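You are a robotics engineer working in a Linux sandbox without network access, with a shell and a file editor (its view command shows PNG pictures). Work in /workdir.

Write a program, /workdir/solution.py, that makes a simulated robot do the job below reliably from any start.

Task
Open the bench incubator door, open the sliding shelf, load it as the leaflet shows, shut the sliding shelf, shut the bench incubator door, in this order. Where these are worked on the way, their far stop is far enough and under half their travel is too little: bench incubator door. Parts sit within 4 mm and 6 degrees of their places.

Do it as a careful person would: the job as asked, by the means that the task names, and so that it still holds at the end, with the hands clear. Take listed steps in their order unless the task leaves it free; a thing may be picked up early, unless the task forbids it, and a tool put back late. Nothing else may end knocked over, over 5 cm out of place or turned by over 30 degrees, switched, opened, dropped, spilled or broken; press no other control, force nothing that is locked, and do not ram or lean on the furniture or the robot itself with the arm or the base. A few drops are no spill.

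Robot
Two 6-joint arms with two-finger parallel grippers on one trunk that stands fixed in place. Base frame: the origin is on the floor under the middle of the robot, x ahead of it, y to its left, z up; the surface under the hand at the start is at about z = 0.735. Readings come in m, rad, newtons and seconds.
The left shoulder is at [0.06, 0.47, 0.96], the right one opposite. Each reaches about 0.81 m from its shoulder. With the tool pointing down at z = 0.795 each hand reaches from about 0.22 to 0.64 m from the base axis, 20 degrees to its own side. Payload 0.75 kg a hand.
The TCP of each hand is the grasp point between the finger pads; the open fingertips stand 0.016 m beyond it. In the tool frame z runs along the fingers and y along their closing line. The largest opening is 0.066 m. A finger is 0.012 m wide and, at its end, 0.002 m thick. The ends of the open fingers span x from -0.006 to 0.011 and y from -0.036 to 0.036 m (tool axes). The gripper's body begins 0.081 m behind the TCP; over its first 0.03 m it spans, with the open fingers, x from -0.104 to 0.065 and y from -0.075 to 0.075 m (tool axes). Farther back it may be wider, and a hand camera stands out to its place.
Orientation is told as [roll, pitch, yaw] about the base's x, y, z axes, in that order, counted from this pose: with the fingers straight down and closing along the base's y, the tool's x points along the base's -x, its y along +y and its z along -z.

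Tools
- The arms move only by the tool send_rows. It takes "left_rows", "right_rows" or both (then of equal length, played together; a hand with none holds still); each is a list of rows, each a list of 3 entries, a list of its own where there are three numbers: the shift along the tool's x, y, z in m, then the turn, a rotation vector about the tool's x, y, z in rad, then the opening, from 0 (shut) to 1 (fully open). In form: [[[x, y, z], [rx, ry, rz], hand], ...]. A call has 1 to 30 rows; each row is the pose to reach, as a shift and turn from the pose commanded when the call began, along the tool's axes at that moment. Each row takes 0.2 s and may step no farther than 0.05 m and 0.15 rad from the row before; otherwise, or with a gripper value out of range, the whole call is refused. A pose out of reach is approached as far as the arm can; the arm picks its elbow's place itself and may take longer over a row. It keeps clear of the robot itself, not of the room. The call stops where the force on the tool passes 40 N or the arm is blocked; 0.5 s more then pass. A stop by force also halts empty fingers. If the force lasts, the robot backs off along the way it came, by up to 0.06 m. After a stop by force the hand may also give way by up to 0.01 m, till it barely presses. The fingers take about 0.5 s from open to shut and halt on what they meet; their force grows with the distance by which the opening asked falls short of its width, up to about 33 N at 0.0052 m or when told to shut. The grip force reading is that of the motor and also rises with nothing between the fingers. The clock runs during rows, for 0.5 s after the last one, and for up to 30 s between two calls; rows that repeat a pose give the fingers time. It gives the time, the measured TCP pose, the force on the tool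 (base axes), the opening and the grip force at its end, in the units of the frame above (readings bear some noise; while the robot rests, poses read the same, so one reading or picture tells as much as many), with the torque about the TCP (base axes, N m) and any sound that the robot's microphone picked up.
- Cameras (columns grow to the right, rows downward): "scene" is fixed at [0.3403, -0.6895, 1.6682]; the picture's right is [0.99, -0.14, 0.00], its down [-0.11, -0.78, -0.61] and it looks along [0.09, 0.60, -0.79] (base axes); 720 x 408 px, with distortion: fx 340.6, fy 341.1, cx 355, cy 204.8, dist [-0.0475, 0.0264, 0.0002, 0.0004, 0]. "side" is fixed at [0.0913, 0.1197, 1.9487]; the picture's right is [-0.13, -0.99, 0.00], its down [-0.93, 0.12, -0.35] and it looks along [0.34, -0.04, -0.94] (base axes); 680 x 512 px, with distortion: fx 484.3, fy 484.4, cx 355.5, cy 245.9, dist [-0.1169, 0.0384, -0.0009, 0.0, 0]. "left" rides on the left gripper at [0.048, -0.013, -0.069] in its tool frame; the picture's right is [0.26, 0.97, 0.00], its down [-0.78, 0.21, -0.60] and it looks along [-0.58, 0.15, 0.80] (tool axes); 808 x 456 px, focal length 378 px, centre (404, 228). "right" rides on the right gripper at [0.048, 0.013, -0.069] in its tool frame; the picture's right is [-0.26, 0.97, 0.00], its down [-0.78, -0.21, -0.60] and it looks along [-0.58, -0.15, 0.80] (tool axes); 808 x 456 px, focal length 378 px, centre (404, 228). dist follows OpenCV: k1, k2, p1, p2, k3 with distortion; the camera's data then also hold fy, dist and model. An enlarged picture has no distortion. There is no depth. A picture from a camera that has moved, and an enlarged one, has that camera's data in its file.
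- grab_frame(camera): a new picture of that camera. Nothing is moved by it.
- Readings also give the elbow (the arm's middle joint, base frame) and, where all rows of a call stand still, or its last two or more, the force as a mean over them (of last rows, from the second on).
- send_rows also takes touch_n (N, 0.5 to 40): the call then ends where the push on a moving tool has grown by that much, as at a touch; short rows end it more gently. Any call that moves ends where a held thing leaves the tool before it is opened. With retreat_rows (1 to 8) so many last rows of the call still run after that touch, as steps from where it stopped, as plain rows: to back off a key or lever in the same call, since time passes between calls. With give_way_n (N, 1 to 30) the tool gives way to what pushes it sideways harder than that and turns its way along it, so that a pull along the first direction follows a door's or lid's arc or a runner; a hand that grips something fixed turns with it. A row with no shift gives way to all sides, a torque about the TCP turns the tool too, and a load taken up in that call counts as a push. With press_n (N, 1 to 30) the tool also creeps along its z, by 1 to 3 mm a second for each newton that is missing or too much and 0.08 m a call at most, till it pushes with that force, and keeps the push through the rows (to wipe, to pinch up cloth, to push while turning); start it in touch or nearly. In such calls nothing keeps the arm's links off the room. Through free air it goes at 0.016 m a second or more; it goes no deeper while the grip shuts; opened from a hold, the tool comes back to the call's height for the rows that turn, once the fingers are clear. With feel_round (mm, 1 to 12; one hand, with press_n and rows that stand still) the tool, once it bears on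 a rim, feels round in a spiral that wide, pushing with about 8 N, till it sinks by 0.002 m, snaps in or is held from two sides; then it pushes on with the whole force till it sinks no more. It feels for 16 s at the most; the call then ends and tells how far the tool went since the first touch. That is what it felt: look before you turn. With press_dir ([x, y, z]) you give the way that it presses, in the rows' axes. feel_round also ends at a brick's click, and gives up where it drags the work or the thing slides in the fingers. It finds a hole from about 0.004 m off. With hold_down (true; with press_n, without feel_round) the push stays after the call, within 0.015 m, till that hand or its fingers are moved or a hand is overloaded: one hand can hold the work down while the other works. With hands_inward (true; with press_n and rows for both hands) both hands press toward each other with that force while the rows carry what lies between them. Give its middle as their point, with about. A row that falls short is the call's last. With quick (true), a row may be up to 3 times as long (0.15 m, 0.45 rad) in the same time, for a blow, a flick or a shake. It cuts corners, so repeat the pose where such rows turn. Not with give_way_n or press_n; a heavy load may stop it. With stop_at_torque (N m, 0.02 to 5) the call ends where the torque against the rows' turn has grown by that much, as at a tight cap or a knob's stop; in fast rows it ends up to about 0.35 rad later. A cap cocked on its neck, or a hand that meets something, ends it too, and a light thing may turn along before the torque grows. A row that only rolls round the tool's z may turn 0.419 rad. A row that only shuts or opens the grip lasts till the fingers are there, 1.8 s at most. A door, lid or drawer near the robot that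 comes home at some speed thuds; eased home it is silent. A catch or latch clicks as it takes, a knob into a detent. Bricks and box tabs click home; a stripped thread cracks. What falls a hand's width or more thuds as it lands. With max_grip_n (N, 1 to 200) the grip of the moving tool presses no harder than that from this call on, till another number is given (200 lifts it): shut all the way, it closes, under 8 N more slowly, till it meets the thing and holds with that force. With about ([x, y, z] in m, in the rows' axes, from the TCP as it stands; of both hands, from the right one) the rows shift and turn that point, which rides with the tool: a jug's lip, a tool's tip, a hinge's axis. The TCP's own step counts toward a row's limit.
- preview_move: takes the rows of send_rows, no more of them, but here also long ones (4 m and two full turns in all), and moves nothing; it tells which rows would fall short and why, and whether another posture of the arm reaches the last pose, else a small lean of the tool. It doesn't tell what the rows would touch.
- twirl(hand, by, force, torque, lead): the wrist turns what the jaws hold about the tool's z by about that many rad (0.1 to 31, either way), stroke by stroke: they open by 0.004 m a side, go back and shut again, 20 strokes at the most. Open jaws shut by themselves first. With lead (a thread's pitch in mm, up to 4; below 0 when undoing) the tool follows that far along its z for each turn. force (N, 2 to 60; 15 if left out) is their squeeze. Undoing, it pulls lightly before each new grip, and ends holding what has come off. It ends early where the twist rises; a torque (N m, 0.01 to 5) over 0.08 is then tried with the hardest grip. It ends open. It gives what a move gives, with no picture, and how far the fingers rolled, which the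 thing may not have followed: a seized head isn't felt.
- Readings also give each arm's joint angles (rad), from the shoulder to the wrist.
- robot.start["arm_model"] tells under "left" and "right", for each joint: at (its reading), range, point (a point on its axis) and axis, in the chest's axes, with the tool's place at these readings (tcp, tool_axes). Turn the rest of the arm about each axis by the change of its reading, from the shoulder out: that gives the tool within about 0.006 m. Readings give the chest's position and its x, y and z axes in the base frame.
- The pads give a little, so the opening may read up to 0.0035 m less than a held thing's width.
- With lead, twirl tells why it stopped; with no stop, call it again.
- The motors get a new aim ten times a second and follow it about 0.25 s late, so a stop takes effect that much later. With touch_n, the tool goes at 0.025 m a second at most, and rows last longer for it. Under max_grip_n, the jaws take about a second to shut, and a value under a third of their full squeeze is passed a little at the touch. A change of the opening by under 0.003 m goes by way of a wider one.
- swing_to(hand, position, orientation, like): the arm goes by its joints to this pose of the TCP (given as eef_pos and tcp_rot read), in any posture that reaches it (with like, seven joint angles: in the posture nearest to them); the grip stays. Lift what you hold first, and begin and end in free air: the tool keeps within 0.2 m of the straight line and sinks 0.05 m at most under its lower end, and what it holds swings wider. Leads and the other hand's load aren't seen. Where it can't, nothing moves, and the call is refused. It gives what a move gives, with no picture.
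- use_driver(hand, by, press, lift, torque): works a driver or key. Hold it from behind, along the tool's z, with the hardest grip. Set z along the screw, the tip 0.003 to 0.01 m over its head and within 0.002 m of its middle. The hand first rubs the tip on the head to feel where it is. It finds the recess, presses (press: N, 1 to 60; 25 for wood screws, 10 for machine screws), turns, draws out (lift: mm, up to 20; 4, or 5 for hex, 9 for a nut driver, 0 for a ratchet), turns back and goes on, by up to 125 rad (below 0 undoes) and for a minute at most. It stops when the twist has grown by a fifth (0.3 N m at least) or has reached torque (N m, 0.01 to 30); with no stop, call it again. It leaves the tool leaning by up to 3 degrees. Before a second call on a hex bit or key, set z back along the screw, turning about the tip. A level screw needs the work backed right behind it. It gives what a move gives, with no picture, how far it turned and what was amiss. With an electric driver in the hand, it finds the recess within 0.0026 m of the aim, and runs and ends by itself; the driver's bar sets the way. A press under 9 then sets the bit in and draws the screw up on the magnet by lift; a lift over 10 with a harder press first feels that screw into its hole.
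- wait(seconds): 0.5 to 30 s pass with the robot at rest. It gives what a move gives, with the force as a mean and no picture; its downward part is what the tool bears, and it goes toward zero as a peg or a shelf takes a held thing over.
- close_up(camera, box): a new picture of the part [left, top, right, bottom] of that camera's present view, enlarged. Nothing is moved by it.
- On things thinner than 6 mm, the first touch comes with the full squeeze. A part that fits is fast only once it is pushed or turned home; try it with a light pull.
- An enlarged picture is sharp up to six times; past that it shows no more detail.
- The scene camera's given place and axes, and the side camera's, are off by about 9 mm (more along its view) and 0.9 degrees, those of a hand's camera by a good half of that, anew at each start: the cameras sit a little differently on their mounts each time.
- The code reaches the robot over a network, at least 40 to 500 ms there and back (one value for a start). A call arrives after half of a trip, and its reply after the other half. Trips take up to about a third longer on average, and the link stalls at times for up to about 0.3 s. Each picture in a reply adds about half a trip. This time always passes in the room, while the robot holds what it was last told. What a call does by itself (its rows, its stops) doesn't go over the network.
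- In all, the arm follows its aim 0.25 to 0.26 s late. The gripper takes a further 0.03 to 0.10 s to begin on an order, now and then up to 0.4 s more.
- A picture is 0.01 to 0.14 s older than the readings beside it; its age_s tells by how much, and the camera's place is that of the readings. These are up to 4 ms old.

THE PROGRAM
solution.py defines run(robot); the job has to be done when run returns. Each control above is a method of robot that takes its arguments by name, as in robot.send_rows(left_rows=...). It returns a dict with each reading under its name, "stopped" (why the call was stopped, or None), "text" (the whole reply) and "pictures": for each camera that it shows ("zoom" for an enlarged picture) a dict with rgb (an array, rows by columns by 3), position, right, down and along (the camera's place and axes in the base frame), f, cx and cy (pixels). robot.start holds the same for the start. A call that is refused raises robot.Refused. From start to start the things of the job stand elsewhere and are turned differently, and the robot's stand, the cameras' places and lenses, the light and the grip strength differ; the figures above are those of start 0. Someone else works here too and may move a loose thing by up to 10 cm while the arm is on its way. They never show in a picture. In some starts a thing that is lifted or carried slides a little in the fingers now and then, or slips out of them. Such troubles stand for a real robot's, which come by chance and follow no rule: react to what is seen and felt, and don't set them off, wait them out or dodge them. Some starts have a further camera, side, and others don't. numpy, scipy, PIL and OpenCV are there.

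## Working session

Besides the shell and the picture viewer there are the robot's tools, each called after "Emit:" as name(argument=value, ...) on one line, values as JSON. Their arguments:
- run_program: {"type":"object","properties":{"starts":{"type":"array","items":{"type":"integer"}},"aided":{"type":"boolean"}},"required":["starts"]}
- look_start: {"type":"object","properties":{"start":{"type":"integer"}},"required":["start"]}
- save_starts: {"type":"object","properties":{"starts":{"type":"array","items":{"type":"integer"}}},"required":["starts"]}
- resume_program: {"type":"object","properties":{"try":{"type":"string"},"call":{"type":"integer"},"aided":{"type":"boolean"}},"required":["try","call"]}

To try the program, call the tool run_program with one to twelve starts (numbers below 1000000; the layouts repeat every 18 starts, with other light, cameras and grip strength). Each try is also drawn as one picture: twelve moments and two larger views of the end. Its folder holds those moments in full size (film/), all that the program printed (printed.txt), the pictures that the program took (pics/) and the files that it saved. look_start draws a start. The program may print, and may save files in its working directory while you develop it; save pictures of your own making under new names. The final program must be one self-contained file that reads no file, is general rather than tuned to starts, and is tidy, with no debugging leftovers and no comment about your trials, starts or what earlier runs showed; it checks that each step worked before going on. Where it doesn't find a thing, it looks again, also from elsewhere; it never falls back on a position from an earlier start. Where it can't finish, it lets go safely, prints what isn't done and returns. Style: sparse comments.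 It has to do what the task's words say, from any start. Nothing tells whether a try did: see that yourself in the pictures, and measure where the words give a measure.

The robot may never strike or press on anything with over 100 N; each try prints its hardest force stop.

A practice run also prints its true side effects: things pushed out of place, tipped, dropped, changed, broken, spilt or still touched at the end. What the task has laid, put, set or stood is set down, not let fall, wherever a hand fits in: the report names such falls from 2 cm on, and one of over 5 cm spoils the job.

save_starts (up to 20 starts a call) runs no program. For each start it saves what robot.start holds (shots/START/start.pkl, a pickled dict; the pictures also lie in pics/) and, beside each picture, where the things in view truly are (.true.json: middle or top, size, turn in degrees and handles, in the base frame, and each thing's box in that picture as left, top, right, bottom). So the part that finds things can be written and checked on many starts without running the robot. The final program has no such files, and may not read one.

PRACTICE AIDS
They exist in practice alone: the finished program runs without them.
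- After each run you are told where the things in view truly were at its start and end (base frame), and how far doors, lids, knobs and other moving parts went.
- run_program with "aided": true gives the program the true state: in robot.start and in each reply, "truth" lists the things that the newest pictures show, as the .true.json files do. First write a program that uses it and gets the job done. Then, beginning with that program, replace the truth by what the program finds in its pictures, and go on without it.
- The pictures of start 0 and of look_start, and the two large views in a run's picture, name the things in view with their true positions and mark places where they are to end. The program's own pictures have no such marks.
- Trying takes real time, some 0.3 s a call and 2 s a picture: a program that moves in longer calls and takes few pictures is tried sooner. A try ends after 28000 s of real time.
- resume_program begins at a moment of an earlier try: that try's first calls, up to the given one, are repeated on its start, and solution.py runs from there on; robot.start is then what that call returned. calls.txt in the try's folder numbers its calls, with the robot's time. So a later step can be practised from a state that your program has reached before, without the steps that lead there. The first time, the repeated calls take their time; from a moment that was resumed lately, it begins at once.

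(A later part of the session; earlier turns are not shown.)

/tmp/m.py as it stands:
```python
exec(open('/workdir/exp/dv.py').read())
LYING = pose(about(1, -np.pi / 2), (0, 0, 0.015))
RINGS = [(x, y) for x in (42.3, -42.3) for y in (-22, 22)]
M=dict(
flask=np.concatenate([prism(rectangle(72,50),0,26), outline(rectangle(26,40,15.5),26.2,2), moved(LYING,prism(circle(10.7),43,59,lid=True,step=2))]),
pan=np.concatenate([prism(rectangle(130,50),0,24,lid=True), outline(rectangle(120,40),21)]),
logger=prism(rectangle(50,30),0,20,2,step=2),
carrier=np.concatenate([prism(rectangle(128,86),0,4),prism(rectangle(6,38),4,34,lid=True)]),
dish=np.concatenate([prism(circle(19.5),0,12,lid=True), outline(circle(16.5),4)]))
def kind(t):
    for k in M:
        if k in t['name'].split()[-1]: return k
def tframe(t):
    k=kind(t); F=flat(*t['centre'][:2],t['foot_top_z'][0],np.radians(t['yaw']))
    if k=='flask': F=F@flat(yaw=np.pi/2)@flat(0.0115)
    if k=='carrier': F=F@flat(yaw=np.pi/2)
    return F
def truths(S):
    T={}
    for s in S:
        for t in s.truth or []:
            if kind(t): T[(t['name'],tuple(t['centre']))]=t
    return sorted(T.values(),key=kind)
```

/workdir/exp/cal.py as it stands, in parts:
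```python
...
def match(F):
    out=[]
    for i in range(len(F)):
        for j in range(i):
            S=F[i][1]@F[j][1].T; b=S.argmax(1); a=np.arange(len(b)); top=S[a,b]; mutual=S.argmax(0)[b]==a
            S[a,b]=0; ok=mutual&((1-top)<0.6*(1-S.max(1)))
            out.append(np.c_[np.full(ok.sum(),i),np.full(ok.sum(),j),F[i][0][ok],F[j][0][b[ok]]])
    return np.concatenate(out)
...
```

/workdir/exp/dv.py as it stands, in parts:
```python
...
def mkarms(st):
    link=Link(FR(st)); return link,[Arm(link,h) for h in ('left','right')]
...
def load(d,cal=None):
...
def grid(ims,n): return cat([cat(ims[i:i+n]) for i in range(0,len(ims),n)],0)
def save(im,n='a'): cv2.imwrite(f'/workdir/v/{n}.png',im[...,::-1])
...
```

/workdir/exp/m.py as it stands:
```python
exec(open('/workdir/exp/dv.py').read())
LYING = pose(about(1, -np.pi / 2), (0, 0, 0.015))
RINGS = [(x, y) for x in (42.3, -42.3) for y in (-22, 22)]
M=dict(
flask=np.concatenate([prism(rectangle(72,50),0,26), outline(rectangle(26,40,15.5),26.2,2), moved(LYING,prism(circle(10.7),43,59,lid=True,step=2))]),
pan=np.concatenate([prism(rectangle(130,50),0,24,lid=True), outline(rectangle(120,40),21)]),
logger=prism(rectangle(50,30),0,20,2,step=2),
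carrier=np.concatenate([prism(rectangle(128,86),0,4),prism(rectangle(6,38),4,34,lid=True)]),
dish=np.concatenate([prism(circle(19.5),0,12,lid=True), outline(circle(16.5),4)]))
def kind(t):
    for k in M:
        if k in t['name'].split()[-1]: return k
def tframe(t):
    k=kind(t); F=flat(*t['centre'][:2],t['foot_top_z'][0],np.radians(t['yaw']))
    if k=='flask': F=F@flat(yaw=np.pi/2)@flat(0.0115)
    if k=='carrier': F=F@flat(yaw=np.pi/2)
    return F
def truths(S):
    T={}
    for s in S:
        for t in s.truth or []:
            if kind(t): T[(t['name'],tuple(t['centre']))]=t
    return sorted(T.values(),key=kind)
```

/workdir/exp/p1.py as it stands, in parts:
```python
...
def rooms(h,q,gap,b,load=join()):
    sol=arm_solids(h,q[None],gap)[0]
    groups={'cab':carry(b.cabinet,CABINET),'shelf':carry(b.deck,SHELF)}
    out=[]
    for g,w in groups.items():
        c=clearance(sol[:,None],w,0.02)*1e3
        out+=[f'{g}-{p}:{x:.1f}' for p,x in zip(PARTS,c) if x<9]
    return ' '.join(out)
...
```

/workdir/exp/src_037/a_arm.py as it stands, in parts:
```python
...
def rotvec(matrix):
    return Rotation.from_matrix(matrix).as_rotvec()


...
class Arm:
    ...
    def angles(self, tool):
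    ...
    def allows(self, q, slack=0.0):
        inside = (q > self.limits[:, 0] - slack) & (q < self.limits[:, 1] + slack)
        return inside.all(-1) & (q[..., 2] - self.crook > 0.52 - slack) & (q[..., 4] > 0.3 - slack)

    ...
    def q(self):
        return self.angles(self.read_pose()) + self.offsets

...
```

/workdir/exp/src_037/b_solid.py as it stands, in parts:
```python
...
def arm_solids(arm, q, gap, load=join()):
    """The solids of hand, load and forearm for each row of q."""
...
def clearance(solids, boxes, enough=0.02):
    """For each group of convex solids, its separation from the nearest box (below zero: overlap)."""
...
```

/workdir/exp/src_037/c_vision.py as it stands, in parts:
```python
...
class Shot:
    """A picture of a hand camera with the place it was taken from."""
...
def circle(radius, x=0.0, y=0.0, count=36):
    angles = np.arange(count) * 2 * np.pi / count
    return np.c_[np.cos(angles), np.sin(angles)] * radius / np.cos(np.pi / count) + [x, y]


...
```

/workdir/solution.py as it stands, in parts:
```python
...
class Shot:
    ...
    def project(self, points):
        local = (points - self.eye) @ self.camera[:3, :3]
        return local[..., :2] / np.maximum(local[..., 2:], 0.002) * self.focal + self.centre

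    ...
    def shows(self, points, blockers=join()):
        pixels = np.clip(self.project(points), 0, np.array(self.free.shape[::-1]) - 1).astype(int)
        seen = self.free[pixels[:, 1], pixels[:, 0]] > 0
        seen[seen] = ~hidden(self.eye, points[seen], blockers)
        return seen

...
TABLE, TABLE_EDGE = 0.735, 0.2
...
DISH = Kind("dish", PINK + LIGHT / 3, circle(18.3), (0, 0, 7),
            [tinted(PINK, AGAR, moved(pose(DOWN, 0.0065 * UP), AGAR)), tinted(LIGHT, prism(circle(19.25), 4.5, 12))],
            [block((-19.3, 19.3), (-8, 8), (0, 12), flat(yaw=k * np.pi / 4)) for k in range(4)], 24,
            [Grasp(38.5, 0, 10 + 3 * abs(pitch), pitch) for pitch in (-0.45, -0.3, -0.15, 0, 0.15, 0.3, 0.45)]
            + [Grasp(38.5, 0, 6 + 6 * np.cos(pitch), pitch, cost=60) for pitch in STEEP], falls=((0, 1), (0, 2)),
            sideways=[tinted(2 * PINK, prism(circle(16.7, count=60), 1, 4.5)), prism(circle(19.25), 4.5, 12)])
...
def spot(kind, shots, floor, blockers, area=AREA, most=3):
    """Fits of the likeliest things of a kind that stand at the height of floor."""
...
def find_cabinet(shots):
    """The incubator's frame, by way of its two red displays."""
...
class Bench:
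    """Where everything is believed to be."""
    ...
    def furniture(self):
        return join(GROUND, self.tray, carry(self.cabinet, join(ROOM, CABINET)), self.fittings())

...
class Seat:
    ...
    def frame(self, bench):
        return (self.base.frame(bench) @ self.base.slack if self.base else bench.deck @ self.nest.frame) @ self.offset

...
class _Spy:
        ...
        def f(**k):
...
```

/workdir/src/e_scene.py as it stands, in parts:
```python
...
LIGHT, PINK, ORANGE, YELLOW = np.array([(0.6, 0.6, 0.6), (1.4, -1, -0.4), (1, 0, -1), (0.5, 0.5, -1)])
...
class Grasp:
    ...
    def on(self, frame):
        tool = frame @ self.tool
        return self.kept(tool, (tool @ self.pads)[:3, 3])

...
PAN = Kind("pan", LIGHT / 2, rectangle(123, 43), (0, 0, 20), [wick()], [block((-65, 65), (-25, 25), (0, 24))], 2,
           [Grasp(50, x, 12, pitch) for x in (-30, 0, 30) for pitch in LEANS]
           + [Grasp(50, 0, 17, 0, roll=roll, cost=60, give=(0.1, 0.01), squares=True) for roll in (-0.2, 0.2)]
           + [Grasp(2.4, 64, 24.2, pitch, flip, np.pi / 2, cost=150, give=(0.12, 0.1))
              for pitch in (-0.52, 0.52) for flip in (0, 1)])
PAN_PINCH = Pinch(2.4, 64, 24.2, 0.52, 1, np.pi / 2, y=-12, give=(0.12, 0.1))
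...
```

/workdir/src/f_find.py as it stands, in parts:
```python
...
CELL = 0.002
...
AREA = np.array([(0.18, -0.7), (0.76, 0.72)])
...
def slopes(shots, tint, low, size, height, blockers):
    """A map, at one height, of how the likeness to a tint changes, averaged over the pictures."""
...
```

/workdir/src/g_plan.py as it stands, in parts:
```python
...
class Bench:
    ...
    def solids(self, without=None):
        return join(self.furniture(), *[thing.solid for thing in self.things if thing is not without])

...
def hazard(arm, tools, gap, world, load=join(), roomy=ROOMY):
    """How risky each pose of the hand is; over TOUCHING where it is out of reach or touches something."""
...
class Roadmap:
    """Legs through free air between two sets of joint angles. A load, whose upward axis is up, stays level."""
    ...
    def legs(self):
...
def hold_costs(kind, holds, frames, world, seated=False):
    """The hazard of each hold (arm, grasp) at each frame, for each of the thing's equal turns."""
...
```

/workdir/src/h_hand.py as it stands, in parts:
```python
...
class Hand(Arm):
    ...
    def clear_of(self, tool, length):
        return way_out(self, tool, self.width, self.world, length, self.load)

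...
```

```bash
cd /workdir; cat exp/dv.py; cat > exp/q1.py <<'E'
exec(open('/workdir/exp/m.py').read())
np.set_printoptions(precision=1)
d=sys.argv[1]
A,S=load(d); 
import solution
for lo,hi in ((0,80),(80,141),(141,214)):
    s=[x for x in S if lo<x.call<=hi]
    cab=find_cabinet(s); b=Bench(cab)
    fits=spot(DISH,s,TABLE,b.furniture(),most=14)
    print([(tuple((f.frame[:2,3]*1e3).round().tolist()),round(float(f.score),2),round(float(f.support),2),f.count) for f in fits])
    P=np.array([[0.275,-0.493,0.742]])
    ims=[]
    for x in s:
        if x.shows(P)[0]:
            u,v=x.project(P)[0].astype(int); print(x.call,x.arm.name,(x.eye-P[0])*1e3,u,v)
            im=np.pad(x.rgb,((60,60),(60,60),(0,0)))[v:v+120,u:u+120]; ims.append(im)
    if lo==0:
        ims+=[ims[0]*0]*(-len(ims)%8)
        cv2.imwrite('/workdir/v/q1.png',np.vstack([np.hstack(ims[i:i+8]) for i in range(0,len(ims),8)])[...,::-1])
E
python3 exp/q1.py 039_start404
```

```text
import sys,glob,pickle,os,time,json
sys.path.insert(0,'/workdir/exp')
from base import loadrun
for f in sorted(glob.glob('/workdir/src/[a-y]_*.py')): exec(compile(open(f).read(),f,'exec'))
np.set_printoptions(precision=2,suppress=True,linewidth=190)
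def dbg(*a): print(*a)
def off(*a): return ''
class FR:
    def __init__(s,st): s.start=st
def mkarms(st):
    link=Link(FR(st)); return link,[Arm(link,h) for h in ('left','right')]
def start(s=4): return pickle.load(open(f'/workdir/shots/{s}/start.pkl','rb'))
def load(d,cal=None):
    d=glob.glob(f'/workdir/runs/{d}')[0]; st,L=loadrun(d)
    if 'arm_model' not in st or 'left' not in st['pictures'] or 'right' not in st['pictures']: st=start(4)
    link,A=mkarms(st); f=cal or d+'/cal.pkl'
    if os.path.exists(f):
        c=pickle.load(open(f,'rb'))
        for a in A: a.offsets,a.mount,a.given_mount=c[a.name]
    S=[]
    for n,e in enumerate(L):
        for c,p in e['reply']['pictures'].items():
            if e['args']['camera'] not in ('left','right'): continue
            link.readings=e['read']; s=Shot(A[e['args']['camera']=='right'],p); s.truth=e['reply'].get('truth'); s.call=n+1; s.file=p['file']; S.append(s)
    return A,S
def cat(ims,ax=1):
    m=max(i.shape[1-ax] for i in ims)
    return np.concatenate([np.pad(i,((0,(m-i.shape[0])*ax),(0,(m-i.shape[1])*(1-ax)),(0,0))) for i in ims],ax)
def grid(ims,n): return cat([cat(ims[i:i+n]) for i in range(0,len(ims),n)],0)
def save(im,n='a'): cv2.imwrite(f'/workdir/v/{n}.png',im[...,::-1])
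def ortho(p,F,ax,val,a,b,res,g=0.01,gam=1):
    o=[[1,2],[0,2],[1,0]][ax]
    A=np.arange(a[0],a[1],res*np.sign(a[1]-a[0])); B=np.arange(b[0],b[1],res*np.sign(b[1]-b[0]))
    X=np.zeros((len(B),len(A),3)); X[...,ax]=val; X[...,o[0]]=A[None]; X[...,o[1]]=B[:,None]
    u=p.project(carry(F,X)).astype(np.float32); im=cv2.remap((255*(p.rgb/255.)**gam).astype(np.uint8),u[...,0],u[...,1],cv2.INTER_CUBIC); G=im.copy()
    for V,k in ((A,0),(B,1)):
        for t in np.arange(np.ceil(V.min()/g),V.max()/g)*g:
            i=int(np.abs(V-t).argmin())
            if k: G[i]=(0,255,0); cv2.putText(im,f'{t*1e3:.0f}',(0,i-1),0,.35,(0,255,255))
            else: G[:,i]=(0,255,0); cv2.putText(im,f'{t*1e3:.0f}',(i+1,9),0,.35,(0,255,255))
    return cv2.addWeighted(im,.8,G,.2,0)
def visible(shot,edges,blockers=join()):
    facing = (edges[:, 2:4] * (shot.eye - edges[:, :1])).sum(2) > 0
    seen = edges[np.where(edges[:, 4, 0] > 0, facing[:, 0] != facing[:, 1], facing[:,0])]
    seen = seen[shot.shows(seen[:, 0], blockers)]
    ac=unit(np.cross(seen[:,1],unit(seen[:,0]-shot.eye))); ac*=np.where((ac*(seen[:,2]+seen[:,3])).sum(1,keepdims=True)<0,-1,1)
    return shot.project(seen[:,0]+ac*seen[:,4,1:2])
def overlay(shot,edges,size=400,blockers=join(),full=False,gam=.8):
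    u=visible(shot,edges,blockers); al=shot.project(edges[:,0])
    if full or not len(u): c=np.array([404,228.]); k=size/808; W,H=size,size*456//808
    else:
        al=np.clip(al,0,[808,456]); c=(al.min(0)+al.max(0))/2; k=size/(np.ptp(al,axis=0).max()*1.25+10); W=H=size
    M=np.array([[k,0,W/2-k*c[0]],[0,k,H/2-k*c[1]]]); im=cv2.warpAffine((255*(shot.rgb/255.)**gam).astype(np.uint8),M,(W,H),flags=cv2.INTER_CUBIC)
    for p in u*k+M[:,2]: cv2.circle(im,tuple((p*16).astype(int)),12,(0,255,0),-1,cv2.LINE_AA,4)
    return im
cabinet 2334 0.5050621808495361 -0.0030481355534511395 0.6254261507021985 1811 [507.2  -0.3 734.1] 0.04249800510334777
[((381.0, 36.0), 0.58, 0.74, 1365), ((312.0, -49.0), 0.49, 0.67, 1253), ((311.0, -126.0), 0.49, 0.67, 1168), ((458.0, -217.0), 0.31, 0.18, 1571), ((506.0, 432.0), 0.28, 0.13, 1372), ((208.0, -624.0), 0.26, 0.06, 485), ((695.0, 226.0), 0.26, 0.04, 821), ((692.0, 288.0), 0.24, 0.05, 891), ((693.0, 255.0), 0.24, 0.04, 802), ((270.0, 434.0), 0.23, 0.12, 781), ((397.0, 434.0), 0.22, 0.07, 1143), ((508.0, 209.0), 0.21, 0.13, 1390), ((268.0, 208.0), 0.19, 0.12, 961), ((398.0, 212.0), 0.18, 0.09, 1446)]
18 left [ 74.9 700.4 362. ] 242 333
48 right [ 44.5 518.3 314.9] 252 403
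50 right [ 50.2 379.3 314.5] 324 355
64 right [-61.9 202.2 271.2] 119 55
68 right [ 56.9 239.  314.6] 373 272
70 right [ 63.9  98.4 315.2] 381 156
74 right [-61.3  71.3 270.9] 332 80
78 right [158.8  29.6 376.3] 578 90
cabinet 2596 0.5058240847124635 0.0003488599187935759 0.6591419563848457 1512 [507.3  -0.5 733.9] 0.01733542411001046
[((381.0, 36.0), 0.58, 0.76, 1071), ((312.0, -49.0), 0.49, 0.68, 932), ((311.0, -126.0), 0.45, 0.66, 1010), ((459.0, -216.0), 0.31, 0.19, 1221), ((508.0, 434.0), 0.27, 0.11, 964), ((695.0, 227.0), 0.26, 0.04, 657), ((508.0, 208.0), 0.26, 0.12, 1222), ((273.0, -493.0), 0.25, 0.58, 674), ((270.0, 433.0), 0.21, 0.14, 770), ((371.0, 431.0), 0.21, 0.1, 1045), ((450.0, 409.0), 0.2, 0.08, 1027), ((508.0, 361.0), 0.2, 0.09, 1030), ((268.0, 208.0), 0.2, 0.12, 945), ((509.0, 401.0), 0.2, 0.1, 1021)]
89 left [ 77.5 632.5 363.2] 253 308
113 right [ 49.3 451.9 317.1] 305 402
127 right [-47.8 299.7 339.7] 61 8
129 right [ 59.  311.2 317.4] 361 333
131 right [ 65.2 169.9 317.3] 387 229
135 right [-61.1 141.1 271.3] 224 90
139 right [162.4 101.6 377.8] 647 21
cabinet 3283 0.5059992245525906 -0.0028701710000839514 0.6025337065851852 1979 [507.2  -0.3 734. ] 0.015853424000220637
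[((381.0, 36.0), 0.56, 0.73, 1375), ((312.0, -49.0), 0.49, 0.66, 1209), ((311.0, -126.0), 0.47, 0.65, 1191), ((457.0, -217.0), 0.31, 0.17, 1567), ((508.0, 433.0), 0.28, 0.13, 1334), ((208.0, -623.0), 0.26, 0.06, 428), ((696.0, 225.0), 0.25, 0.04, 758), ((509.0, 209.0), 0.25, 0.12, 1476), ((694.0, 254.0), 0.24, 0.05, 738), ((271.0, 435.0), 0.23, 0.12, 744), ((393.0, 434.0), 0.2, 0.09, 1040), ((268.0, 207.0), 0.2, 0.14, 1020), ((509.0, 395.0), 0.2, 0.1, 1324), ((523.0, -307.0), 0.19, 0.12, 1132)]
154 left [ 77.5 666.5 361.6] 248 320
184 right [ 49.3 416.3 317.1] 307 382
198 right [-62.1 237.7 271.2] 42 43
202 right [ 58.  276.7 317.1] 361 309
204 right [ 63.6 134.8 317.4] 379 198
208 right [-60.9 106.5 270.3] 269 82
212 right [161.9  66.8 377.1] 614 58
```

```bash
cd /workdir; cat > exp/q2.py <<'E'
exec(open('/workdir/exp/m.py').read())
A,S=load('039_start404')
ims=[x.rgb for x in S if x.call in (68,70,74,78)]
save(grid(ims,2),'q2')
E
python3 exp/q2.py
```

```text
(no output)
```

View /workdir/v/q2.png

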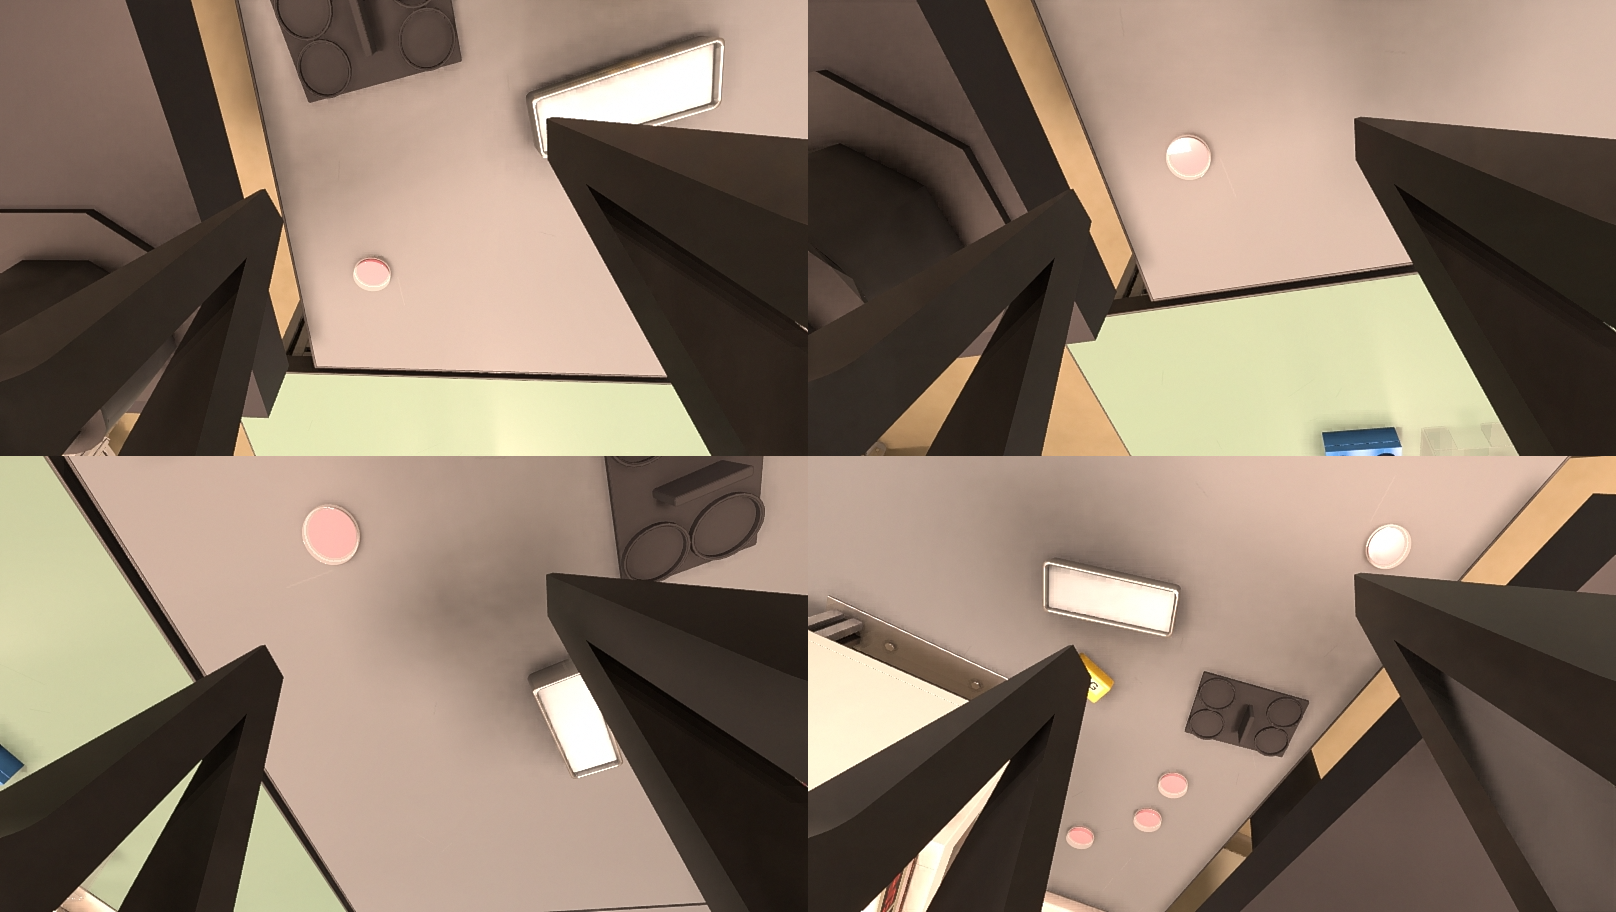

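```bash
cd /workdir; df -h . | tail -1; for d in runs/0[23]*; do [ -f $d/log.pkl ] && [ -f $d/cal.pkl ] && [ $(ls $d/pics 2>/dev/null| wc -l) -gt 70 ] && echo -n "$(basename $d) "; done; echo; sed -n 1,200p exp/base.py | grep -n -A16 'def loadrun'
```

```text
/dev/vda        252G   13G   69G  16% /
020_start4 021_start4 022_start4 023_start0 023_start1 023_start2 023_start3 023_start5 023_start7 023_start8 023_start9 024_start1 024_start10 024_start11 024_start12 024_start13 024_start14 024_start2 024_start3 024_start6 024_start8 025_start1 025_start2 025_start3 025_start6 026_start20 026_start22 026_start24 026_start26 026_start33 026_start34 026_start35 026_start36 026_start41 026_start43 029_start202 029_start203 029_start204 029_start205 029_start206 029_start207 029_start210 029_start211 029_start212 029_start213 029_start214 029_start215 030_start206 032_start206 033_start216 033_start217 033_start218 033_start219 033_start220 033_start221 033_start222 033_start223 033_start224 033_start225 033_start226 033_start227 038_start301 038_start305 038_start306 038_start310 039_start14 039_start218 039_start222 039_start301 039_start305 039_start400 039_start403 039_start404 
45:def loadrun(d):
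46-    import glob
47-    st, L = pickle.load(open(d + '/log.pkl', 'rb'))
48-    fs = sorted((f for f in glob.glob(d + '/pics/*.png') if '/000_' not in f), key=lambda f: int(os.path.basename(f).split('_')[0]))
49-    ps = [(c, p) for e in L for c, p in e['reply']['pictures'].items()]
50-    for (c, p), f in zip(ps, fs[len(fs) - len(ps):]):
51-        assert c in f
52-        p['rgb'] = cv2.imread(f)[:, :, ::-1].copy(); p['file'] = f
53-    return st, L
54-class Bot:
55-    def __init__(s, robot):
56-        s.robot = robot; s.log = []; s.r = robot.start
57-        s.cmd = {h: read_pose(s.r, h) for h in ('left', 'right')}
58-        s.grip = {'left': 1.0, 'right': 1.0}
59-        s.kin = {h: Kin(robot.start, h) for h in ('left', 'right')} if 'arm_model' in robot.start else None
60-    def call(s, name, **k):
61-        r = getattr(s.robot, name)(**k)
```

```bash
cd /workdir; python3 - <<'E'
import glob,re,ast,collections
R=collections.defaultdict(list)
for f in sorted(glob.glob('runs/0[23]*/dbg.txt')):
    seen=set()
    for l in open(f):
        m=re.match(r'\[(\d+)\] found ([a-z ]+) (\[.*\])',l)
        if m and m[2] not in seen:
            seen.add(m[2]); v=ast.literal_eval(m[3])
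            R[m[2]].append((round(min(x[0] for x in v[:-1])-v[-1][0],2),min(x[0] for x in v[:-1]),min(x[1] for x in v[:-1]),v[-1],f.split('/')[1]))
for k,v in R.items():
    print(k,len(v)); 
    for x in sorted(v)[:4]: print('   ',x)
    print('   sup',sorted((round(x[2]-x[3][1],2),x[2],x[4]) for x in v)[:3])
E
cat > exp/q3.py <<'E'
exec(open('/workdir/exp/m.py').read())
dbg=lambda *a:None
def scores(kind,tint,shots,blockers):
    size=((AREA[1]-AREA[0])/CELL).astype(int)
    field=slopes(shots,tint,AREA[0],size,TABLE+kind.mark_at[2],blockers)
    shape=np.zeros((91,91),np.uint8); corners=kind.mark/(1000*CELL)+45
    cv2.fillPoly(shape,[np.round(corners[:,::-1]*16).astype(np.int32)],255,cv2.LINE_AA,4)
    pattern=np.array(np.gradient(shape.astype(np.float32))); pattern/=np.hypot(*pattern).sum()
    return sum(cv2.filter2D(field[k],-1,pattern[k],borderType=cv2.BORDER_CONSTANT) for k in (0,1))
for d in sys.argv[1:]:
    st,L=pickle.load(open(f'/workdir/runs/{d}/log.pkl','rb'))
    fs=sorted((f for f in glob.glob(f'/workdir/runs/{d}/pics/*.png') if '/000_' not in f),key=lambda f:int(os.path.basename(f).split('_')[0]))
    link,A=mkarms(st); c=pickle.load(open(f'/workdir/runs/{d}/cal.pkl','rb'))
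    for a in A: a.offsets,a.mount,a.given_mount=c[a.name]
    S=[]
    for e in L[:80]:
        for cam,p in e['reply']['pictures'].items():
            p['rgb']=cv2.imread(fs.pop(0))[:,:,::-1].copy(); link.readings=e['read']; S.append(Shot(A[cam=='right'],p))
    state=pickle.load(open(min(glob.glob(f'/workdir/runs/{d}/state_*'),key=lambda f:int(f.split('_')[-2])),'rb'))
    b=Bench(state['bench']['cabinet']); P=[((f[:2,3]-AREA[0])/CELL).round().astype(int) for n,f in state['things'] if n=='dish']
    out=[]
    for tint in (PINK+LIGHT/3,PINK+LIGHT*.7,PINK+LIGHT*1.2,LIGHT):
        m=scores(DISH,tint,S,b.furniture()); t=min(m[i-2:i+3,j-2:j+3].max() for i,j in P)
        for i,j in P: cv2.circle(m,(int(j),int(i)),15,0,-1)
        top=m.max(); n=0
        while m.max()>t and n<30:
            i,j=np.unravel_index(m.argmax(),m.shape); cv2.circle(m,(int(j),int(i)),15,0,-1); n+=1
        out.append(f'{t:.2f}/{top:.2f}/{n}')
    print(d,*out,flush=True)
E
(time python3 exp/q3.py 039_start404 039_start400 039_start403 039_start14 039_start301 039_start305 038_start306 038_start310 023_start0 023_start1 023_start2 023_start3 023_start5 023_start7 023_start8 023_start9 024_start10 024_start11 024_start12 024_start13 024_start6 > v/q3a.txt) 2>&1 | grep real &
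python3 exp/q3.py $(cd runs; ls -d 033_start* 026_start*) > v/q3b.txt; wait; cat v/q3a.txt v/q3b.txt
```

```text
pan 69
    (0.05, 0.47, 0.57, (0.42, 0.3), '029_start213')
    (0.06, 0.41, 0.56, (0.35, 0.11), '024_start1')
    (0.06, 0.47, 0.59, (0.41, 0.29), '026_start33')
    (0.08, 0.42, 0.52, (0.34, 0.08), '023_start1')
   sup [(0.22, 0.65, '024_start13'), (0.23, 0.63, '024_start3'), (0.26, 0.55, '026_start36')]
carrier 69
    (0.19, 0.49, 0.65, (0.3, 0.12), '026_start24')
    (0.2, 0.49, 0.63, (0.29, 0.12), '033_start222')
    (0.21, 0.52, 0.62, (0.31, 0.12), '025_start6')
    (0.21, 0.52, 0.64, (0.31, 0.12), '024_start6')
   sup [(0.35, 0.69, '039_start301'), (0.35, 0.7, '038_start301'), (0.35, 0.72, '024_start13')]
logger 69
    (0.11, 0.46, 0.58, (0.35, 0.14), '033_start227')
    (0.15, 0.48, 0.53, (0.33, 0.1), '029_start203')
    (0.16, 0.45, 0.45, (0.29, 0.11), '023_start0')
    (0.17, 0.46, 0.44, (0.29, 0.17), '024_start1')
   sup [(0.25, 0.4, '023_start1'), (0.27, 0.44, '024_start1'), (0.29, 0.45, '025_start1')]
dish 69
    (0.03, 0.32, 0.18, (0.29, 0.13), '039_start404')
    (0.06, 0.38, 0.6, (0.32, 0.19), '029_start214')
    (0.11, 0.44, 0.5, (0.33, 0.17), '023_start1')
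    (0.12, 0.43, 0.55, (0.31, 0.21), '024_start1')
   sup [(0.05, 0.18, '039_start404'), (0.33, 0.5, '023_start1'), (0.34, 0.55, '024_start1')]
orange flask 69
    (0.26, 0.55, 0.63, (0.29, 0.13), '023_start1')
    (0.26, 0.58, 0.66, (0.32, 0.14), '023_start0')
    (0.27, 0.57, 0.66, (0.3, 0.15), '024_start1')
    (0.27, 0.58, 0.71, (0.31, 0.08), '027_start2')
   sup [(0.49, 0.64, '025_start1'), (0.5, 0.63, '023_start1'), (0.51, 0.61, '039_start305')]
blue flask 69
    (0.26, 0.61, 0.68, (0.35, 0.09), '024_start6')
    (0.27, 0.61, 0.65, (0.34, 0.11), '033_start222')
    (0.27, 0.62, 0.68, (0.35, 0.07), '026_start24')
    (0.27, 0.62, 0.68, (0.35, 0.09), '025_start6')
   sup [(0.43, 0.58, '023_start1'), (0.46, 0.53, '023_start3'), (0.49, 0.62, '029_start215')]
real	1m36.943s
039_start404 0.18/0.31/11 0.42/0.33/0 0.56/0.39/0 0.55/0.40/0
039_start400 0.42/0.29/0 0.56/0.39/0 0.66/0.45/0 0.59/0.44/0
039_start403 0.55/0.35/0 0.64/0.38/0 0.71/0.45/0 0.62/0.43/0
039_start14 0.51/0.32/0 0.59/0.39/0 0.65/0.46/0 0.58/0.44/0
039_start301 0.55/0.32/0 0.65/0.39/0 0.72/0.44/0 0.63/0.43/0
039_start305 0.56/0.29/0 0.65/0.38/0 0.72/0.45/0 0.62/0.43/0
038_start306 0.52/0.29/0 0.61/0.36/0 0.67/0.42/0 0.53/0.40/0
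038_start310 0.48/0.29/0 0.60/0.39/0 0.68/0.45/0 0.60/0.44/0
023_start0 0.44/0.26/0 0.56/0.35/0 0.63/0.41/0 0.53/0.40/0
023_start1 0.43/0.30/0 0.55/0.33/0 0.63/0.39/0 0.55/0.41/0
023_start2 0.44/0.32/0 0.56/0.40/0 0.65/0.45/0 0.56/0.44/0
023_start3 0.56/0.34/0 0.65/0.38/0 0.70/0.45/0 0.61/0.44/0
023_start5 0.50/0.30/0 0.62/0.34/0 0.69/0.40/0 0.60/0.39/0
023_start7 0.56/0.34/0 0.65/0.38/0 0.71/0.44/0 0.61/0.43/0
023_start8 0.57/0.35/0 0.65/0.39/0 0.71/0.45/0 0.61/0.42/0
023_start9 0.51/0.31/0 0.59/0.39/0 0.66/0.45/0 0.53/0.44/0
024_start10 0.49/0.33/0 0.57/0.37/0 0.64/0.42/0 0.56/0.41/0
024_start11 0.57/0.35/0 0.65/0.41/0 0.71/0.46/0 0.61/0.43/0
024_start12 0.49/0.30/0 0.59/0.34/0 0.67/0.39/0 0.60/0.37/0
024_start13 0.58/0.32/0 0.66/0.39/0 0.72/0.45/0 0.61/0.42/0
024_start6 0.58/0.30/0 0.66/0.40/0 0.72/0.46/0 0.60/0.44/0
026_start20 0.47/0.32/0 0.58/0.40/0 0.65/0.45/0 0.55/0.44/0
026_start22 0.50/0.30/0 0.59/0.38/0 0.66/0.43/0 0.56/0.41/0
026_start24 0.58/0.31/0 0.66/0.40/0 0.71/0.47/0 0.59/0.45/0
026_start26 0.49/0.35/0 0.59/0.35/0 0.66/0.41/0 0.56/0.38/0
026_start33 0.51/0.29/0 0.60/0.36/0 0.67/0.43/0 0.60/0.41/0
026_start34 0.48/0.34/0 0.58/0.41/0 0.66/0.48/0 0.58/0.46/0
026_start35 0.52/0.29/0 0.63/0.38/0 0.70/0.45/0 0.62/0.44/0
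026_start36 0.55/0.29/0 0.63/0.37/0 0.68/0.43/0 0.55/0.41/0
026_start41 0.49/0.30/0 0.61/0.35/0 0.69/0.42/0 0.60/0.41/0
026_start43 0.55/0.33/0 0.64/0.36/0 0.71/0.42/0 0.62/0.40/0
033_start216 0.50/0.27/0 0.60/0.35/0 0.66/0.41/0 0.53/0.40/0
033_start217 0.55/0.37/0 0.62/0.37/0 0.68/0.42/0 0.58/0.41/0
033_start218 0.51/0.35/0 0.60/0.41/0 0.67/0.46/0 0.57/0.45/0
033_start219 0.57/0.36/0 0.65/0.39/0 0.71/0.45/0 0.62/0.43/0
033_start220 0.58/0.33/0 0.66/0.38/0 0.72/0.44/0 0.62/0.44/0
033_start221 0.51/0.29/0 0.62/0.35/0 0.70/0.41/0 0.60/0.39/0
033_start222 0.50/0.28/0 0.64/0.38/0 0.71/0.44/0 0.59/0.43/0
033_start223 0.54/0.36/0 0.62/0.38/0 0.70/0.44/0 0.62/0.42/0
033_start224 0.52/0.34/0 0.62/0.36/0 0.69/0.42/0 0.61/0.41/0
033_start225 0.57/0.34/0 0.65/0.41/0 0.71/0.47/0 0.60/0.45/0
033_start226 0.49/0.36/0 0.57/0.37/0 0.63/0.41/0 0.57/0.40/0
033_start227 0.50/0.30/0 0.61/0.38/0 0.68/0.44/0 0.59/0.42/0
```

```bash
cd /workdir; cat > exp/q4.py <<'E'
exec(open('/workdir/exp/p1.py').read().split("if __name__")[0])
job,log=load('039_start404',1115); h=job.left; b=job.bench
pan=next(t for t in b.things if t.kind is PAN)
print('out',b.out, pan.frame.round(3), rotvec(pan.frame[:3,:3]))
h.link.readings=log[1108]['read']; h.aimed=h.q
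print(hold_costs(PAN,[(h,PAN_PINCH)],pan.frame,b.solids(pan)))
for turn in PAN.turns:
    F=pan.frame@turn; T=PAN_PINCH.on(F); q=h.angles(T); print('q',q*100,h.allows(q),rooms(h,q,PAN_PINCH.wide,b), hazard(h,T[None],PAN_PINCH.wide,b.solids(pan)))
    h.opening=PAN_PINCH.wide
    N=h.clear_of(T,0.035); q=h.angles(N); print((N-T)[:3,3]*1e3,q*100,h.allows(q),h.allows(q,0.06),rooms(h,q,PAN_PINCH.wide,b),clearance(arm_solids(h,q[None],h.width),h.world))
    try: print(len(Roadmap(h,[h.aimed,q],h.width,h.world).legs()))
    except Retry as e: print(e)
E
python3 exp/q4.py; sed -n 1,319p src/a_arm.py
```

```text
out 0.194048901092306 [[-0.   1.   0.2  0.5]
 [-1.  -0.   0.  -0.1]
 [ 0.  -0.2  1.   0.8]
 [ 0.   0.   0.   1. ]] [-0.2  0.2 -1.6]
[[5000. 5000.]]
q [-83.8 127.3  19.6 -42.4 199.7 219.7] False shelf-f1a:-8.3 shelf-f2a:6.9 shelf-cam:6.1 [5000.]
[ 0.  0. 35.] [-83.8 122.9  19.6 -43.3 203.7 217.6] False False shelf-f1a:-10.4 [-0.]
no free way for the left arm
q [ -92.2   93.2   83.    45.6  108.3 -107.7] True cab-d405:7.3 shelf-f1a:5.8 shelf-f1b:7.6 shelf-f2a:5.9 shelf-f2b:7.7 [20.]
[-11.2  19.3  27. ] [ -91.7   79.6   99.7   46.2  105.3 -108.7] True True  [0.]
2
"""Load a bench incubator as its leaflet shows, with two soft arms and their hand cameras.

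A sweep of pictures calibrates both arms and finds the incubator and the parts by their edges.
Each move is planned against a box model of the bench, and each step is checked in new pictures.
"""
import contextlib
import copy
import functools
import itertools

import cv2
import numpy as np
from scipy import ndimage, sparse
from scipy.sparse.csgraph import dijkstra
from scipy.spatial.transform import Rotation

DOWN = np.diag([-1.0, 1.0, -1.0])
UP = np.array([0, 0, 1.0])
SPAN = 0.066
TIP = 0.0164
PAD = 0.0033
WRIST = np.array([0, 0, 0, 1, 1, 1])
RANDOM = np.random.default_rng(0)


class Mishap(Exception):
    """A step went wrong."""


class Retry(Mishap):
    """A step went wrong in a way that a fresh attempt can mend."""


# ---------------------------------------------------------------- geometry

def turn(vector):
    return cv2.Rodrigues(np.asarray(vector, float).reshape(3, 1))[0]


def rotvec(matrix):
    return Rotation.from_matrix(matrix).as_rotvec()


def about(axis, angles):
    angles = np.asarray(angles, float)
    i, j = (axis + 1) % 3, (axis + 2) % 3
    out = np.zeros(angles.shape + (3, 3))
    out[..., axis, axis] = 1
    out[..., i, i] = out[..., j, j] = np.cos(angles)
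    out[..., j, i] = np.sin(angles)
    out[..., i, j] = -np.sin(angles)
    return out


def pose(rotation, place=(0, 0, 0)):
    out = np.zeros(np.shape(rotation)[:-2] + (4, 4))
    out[..., :3, :3], out[..., :3, 3], out[..., 3, 3] = rotation, place, 1
    return out


def flat(x=0.0, y=0.0, z=0.0, yaw=0.0):
    return pose(about(2, yaw), (x, y, z))


def twist(six):
    return pose(turn(six[3:]), six[:3])


def inverse(frame):
    return np.linalg.inv(frame)


def carry(frame, points):
    return np.asarray(points, float) @ frame[:3, :3].T + frame[:3, 3]


def yaw_of(frame):
    return np.arctan2(frame[1, 0], frame[0, 0])


def norm(vectors):
    return np.linalg.norm(vectors, axis=-1)


def unit(vectors):
    return vectors / (norm(vectors)[..., None] + 1e-12)


def between(first, last, count):
    spin = rotvec(last[:3, :3] @ first[:3, :3].T)
    return np.array([pose(turn(spin * t) @ first[:3, :3], first[:3, 3] * (1 - t) + last[:3, 3] * t)
                     for t in np.linspace(0, 1, count)])


# ---------------------------------------------------------------- arms

class Link:
    """The robot together with its latest readings."""

    def __init__(self, robot):
        self.robot = robot
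        self.readings, self.clicks = robot.start, 0

    def call(self, name, **arguments):
        try:
            reply = getattr(self.robot, name)(**arguments)
        except self.robot.Refused as refusal:
            raise Retry(f"{name} was refused: {refusal}") from None
        if "time_s" in reply:
            self.readings = reply
        self.clicks += "click" in str(reply.get("heard"))
        return reply


class Arm:
    """One arm, steered in true joint angles: the readings plus the calibrated offsets."""

    def __init__(self, link, name):
        self.link, self.name = link, name
        self.side = 1 if name == "left" else -1
        start = link.robot.start
        model = start["arm_model"][name]
        points = np.array(model["point"])
        upper = points[3] - points[1]
        self.shoulder = points[1] + start["chest position"]
        self.upper, self.fore = norm(upper), norm(points[5] - points[3])
        self.hand = norm(model["tcp"] - points[5])
        self.crook = np.arccos(upper[2] / self.upper) - model["at"][1]
        self.limits = np.array(model["range"])[[0, 1, 3, 4, 5, 6]] + [0.17, -0.17]
        self.offsets = np.zeros(6)
        self.mount = self.given_mount = inverse(self.read_pose()) @ given_camera(start["pictures"][name])
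        self.ordered = self.open_shot = None
        self.opening = SPAN
        self.heading = np.zeros(6)
        self.trim = np.zeros(6)
        self.aimed = self.q

    def frames(self, q):
        """Tool pose, a point on each joint's axis, and the axes."""
        q = np.asarray(q, float)
        waist = about(2, q[..., 0])
        fore = waist @ about(1, q[..., 1] + q[..., 2])
        rolled = fore @ about(2, q[..., 3])
        tool = rolled @ about(1, q[..., 4]) @ about(2, q[..., 5])
        elbow = self.shoulder + self.upper * (waist @ about(1, q[..., 1] + self.crook))[..., 2]
        wrist = elbow + self.fore * fore[..., 2]
        shoulder = np.broadcast_to(self.shoulder, elbow.shape)
        points = np.stack([shoulder, shoulder, elbow, wrist, wrist, wrist], -2)
        axes = np.stack([waist[..., 2], waist[..., 1], waist[..., 1],
                         fore[..., 2], rolled[..., 1], tool[..., 2]], -2)
        return pose(tool, wrist + self.hand * tool[..., 2]), points, axes

    def forward(self, q):
        return self.frames(q)[0]

    def angles(self, tool):
        tool = np.asarray(tool)
        reach = tool[..., :3, 3] - self.hand * tool[..., :3, 2] - self.shoulder
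        cosine = (norm(reach) ** 2 - self.upper ** 2 - self.fore ** 2) / (2 * self.upper * self.fore)
        bend = np.arccos(np.clip(cosine, -1, 1))
        waist = np.arctan2(reach[..., 1], reach[..., 0])
        lean = (np.arctan2(norm(reach[..., :2]), reach[..., 2])
                - np.arctan2(self.fore * np.sin(bend), self.upper + self.fore * np.cos(bend)))
        rest = np.swapaxes(about(2, waist) @ about(1, lean + bend), -1, -2) @ tool[..., :3, :3]
        return np.stack([waist, lean - self.crook, bend + self.crook,
                         np.arctan2(rest[..., 1, 2], rest[..., 0, 2]),
                         np.arccos(np.clip(rest[..., 2, 2], -1, 1)),
                         np.arctan2(rest[..., 2, 1], -rest[..., 2, 0])], -1)

    def allows(self, q, slack=0.0):
        inside = (q > self.limits[:, 0] - slack) & (q < self.limits[:, 1] + slack)
        return inside.all(-1) & (q[..., 2] - self.crook > 0.52 - slack) & (q[..., 4] > 0.3 - slack)

    def read_pose(self):
        readings = self.link.readings
        rotation = Rotation.from_euler("xyz", readings[self.name + "_tcp_rot"]).as_matrix() @ DOWN
        return pose(rotation, readings[self.name + "_eef_pos"])

    @property
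    def q(self):
        return self.angles(self.read_pose()) + self.offsets

    @property
    def tool(self):
        return self.forward(self.q)

    @property
    def gap(self):
        return self.link.readings[self.name + "_opening"]

    @property
    def force(self):
        return np.array(self.link.readings[self.name + "_wrist_force"])

    def order_for(self, q, heading):
        """The pose to command so that sag and friction leave the joints at q."""
        tool, points, axes = self.frames(q)
        weights = ((2, 7.8, (points[1] + points[2]) / 2), (3, 8.8, (points[2] + points[3]) / 2),
                   (5, 8.8, carry(tool, [-0.01, 0, -0.11])))
        torque = np.zeros(6)
        for joints, weight, place in weights:
            torque[:joints] += (axes * np.cross(place - points, [0, 0, -weight])).sum(1)[:joints]
        sag = torque * [0, 0.003, 0.0022, 0.011, 0, 0]
        friction = np.abs(torque) * [0, 0.0016, 0, 0, 0, 0] + [0.0037, 0.008, 0.009, 0.0027, 0.004, 0.0035]
        return self.forward(q - self.offsets - sag + friction * heading + self.trim)

    def resync(self):
        """Make the commanded pose known again, where the arm stands."""
        self.heading, self.trim, self.aimed = np.zeros(6), np.zeros(6), self.q
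        order = self.order_for(self.q, self.heading)
        angles = Rotation.from_matrix(order[:3, :3] @ DOWN).as_euler("xyz")
        self.ordered = self.read_pose()
        self.link.call("swing_to", hand=self.name, position=order[:3, 3].tolist(), orientation=angles.tolist())
        self.ordered = order

    def play(self, path):
        """Send one row for each set of joint angles."""
        if self.ordered is None:
            self.resync()
        orders, last = [self.ordered], self.aimed
        for q in path:
            self.heading = np.clip(self.heading + (q - last) / 0.0005, -1, 1)
            order, last = self.order_for(q, self.heading), q
            step = inverse(orders[-1]) @ order
            count = int(max(norm(step[:3, 3]) / 0.048, norm(rotvec(step[:3, :3])) / 0.145))
            orders.extend(between(orders[-1], order, count + 2)[1:])
        self.aimed = last
        for first in range(1, len(orders), 30):
            self.send(orders[first:first + 30])

    def send(self, orders):
        steps = inverse(self.ordered) @ np.array(orders)
        rows = [[step[:3, 3].tolist(), rotvec(step[:3, :3]).tolist(), self.opening / SPAN] for step in steps]
        reply = self.link.call("send_rows", **{self.name + "_rows": rows})
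        self.ordered = None if reply["stopped"] else orders[-1]
        if reply["stopped"]:
            self.aimed = self.q
            raise Retry(f"the {self.name} arm was stopped: {reply['stopped']}")

    def follow(self, corners, pace=0.035):
        """Go through joint angles, easing in and out; pace is the longest step of a row."""
        corners = np.vstack([self.aimed, corners])
        steps = np.diff(corners, axis=0)
        sizes = np.maximum(norm(steps * [0.5, 0.4, 0.3, 0.2, 0.2, 0]), 0.27 * np.abs(steps[:, 0] - steps[:, 5]))
        along = np.r_[0, np.cumsum(sizes + 1e-9)]
        for count in itertools.count(2):
            row = np.arange(count)
            speeds = np.minimum(pace, np.minimum(0.008 * (row + 1) ** 1.3, 0.0012 * (count - row) ** 2))
            if speeds.sum() >= along[-1]:
                break
        marks = np.cumsum(speeds) / speeds.sum() * along[-1]
        self.play(np.stack([np.interp(marks, along, joint) for joint in corners.T], 1))

    def line(self, goal, pace=0.02):
        self.follow(self.angles(between(self.forward(self.aimed), goal, 9)[1:]), pace)

    def correct(self):
        """Push on with the joints that fell short, and bring back those that went too far."""
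        error = self.aimed - self.q
        turning = (error * self.heading < 0.9 * np.abs(error)) & (np.abs(error) > 0.004)
        self.heading = np.where(turning, np.sign(error), self.heading)
        self.trim += 0.7 * error.clip(-0.008, 0.008) * ~turning
        self.play([self.aimed] * 2)

    def relax(self):
        """Order the pose that the arm has, so that it stops pushing."""
        self.aimed, self.heading = self.q, np.zeros(6)
        self.play([self.aimed])

    def aim(self, goal, point):
        """Trim the wrist so that the shoulder alone takes a point of the hand to its place at goal.

        The heavy joints stick and slip, so they rest; a fading shake frees the light ones of friction.
        """
        self.aimed, self.heading = self.q, np.zeros(6)
        for done in range(9):
            q = self.q
            for _ in range(2):
                tool, points, axes = self.frames(q)
                here = carry(tool, point)
                effect = np.c_[np.cross(axes, here - points), 0.05 * axes[:, 2]].T * [0, 1, 0, 1, 1, 1]
                error = np.r_[carry(goal, point) - here, 0.05 * rotvec(goal[:3, :3] @ tool[:3, :3].T)[2]]
                q = q + np.linalg.solve(effect.T @ effect + 1e-4 * np.eye(6), effect.T @ error)
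            change = np.clip((q - self.q) * WRIST, -0.05, 0.05)
            dbg('      aim', effect @ change * 1e3, (q - self.q) * 1e3)  # DEV
            if done and norm((effect @ change)[[0, 1, 3]]) < 0.00035 + 0.00006 * done:
                break
            self.trim += (self.aimed - self.q) * (1 - 0.6 * WRIST)
            self.aimed = self.q + change
            self.send([self.order_for(self.aimed + WRIST * shake / 1000, self.heading)
                       for shake in (17, -17, 14, -13, 11, -10, 8, -6, 4, 0)])

    def dip(self, height):
        """Lower the hand to a height by the shoulder alone."""
        tool = self.forward(self.aimed)
        self.follow(self.aimed + np.eye(6)[1] * (tool[2, 3] - height) / norm((tool[:3, 3] - self.shoulder)[:2]), 0.003)

    def stir(self):
        """Feel for an opening: the wrist leads the fingertips out along a small spiral and back."""
        radii = np.r_[np.linspace(0.008, 0.021, 20), np.linspace(0.018, 0, 8)]
        self.send([self.order_for(self.aimed + radius * np.array([0, 0, 0, np.cos(row), np.sin(row), 0]), self.heading)
                   for row, radius in enumerate(radii)])

    def grip(self, opening):
        if self.ordered is None:
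            self.resync()
        self.opening = float(np.clip(opening, 0, SPAN))
        self.send([self.ordered])

    def look(self):
        shot = Shot(self, self.link.call("grab_frame", camera=self.name)["pictures"][self.name])
        if self.opening == SPAN:
            self.open_shot = shot
        return shot


def given_camera(picture):
    axes = np.stack([picture["right"], picture["down"], picture["along"]], 1)
    return pose(Rotation.from_matrix(axes).as_matrix(), picture["position"])
```

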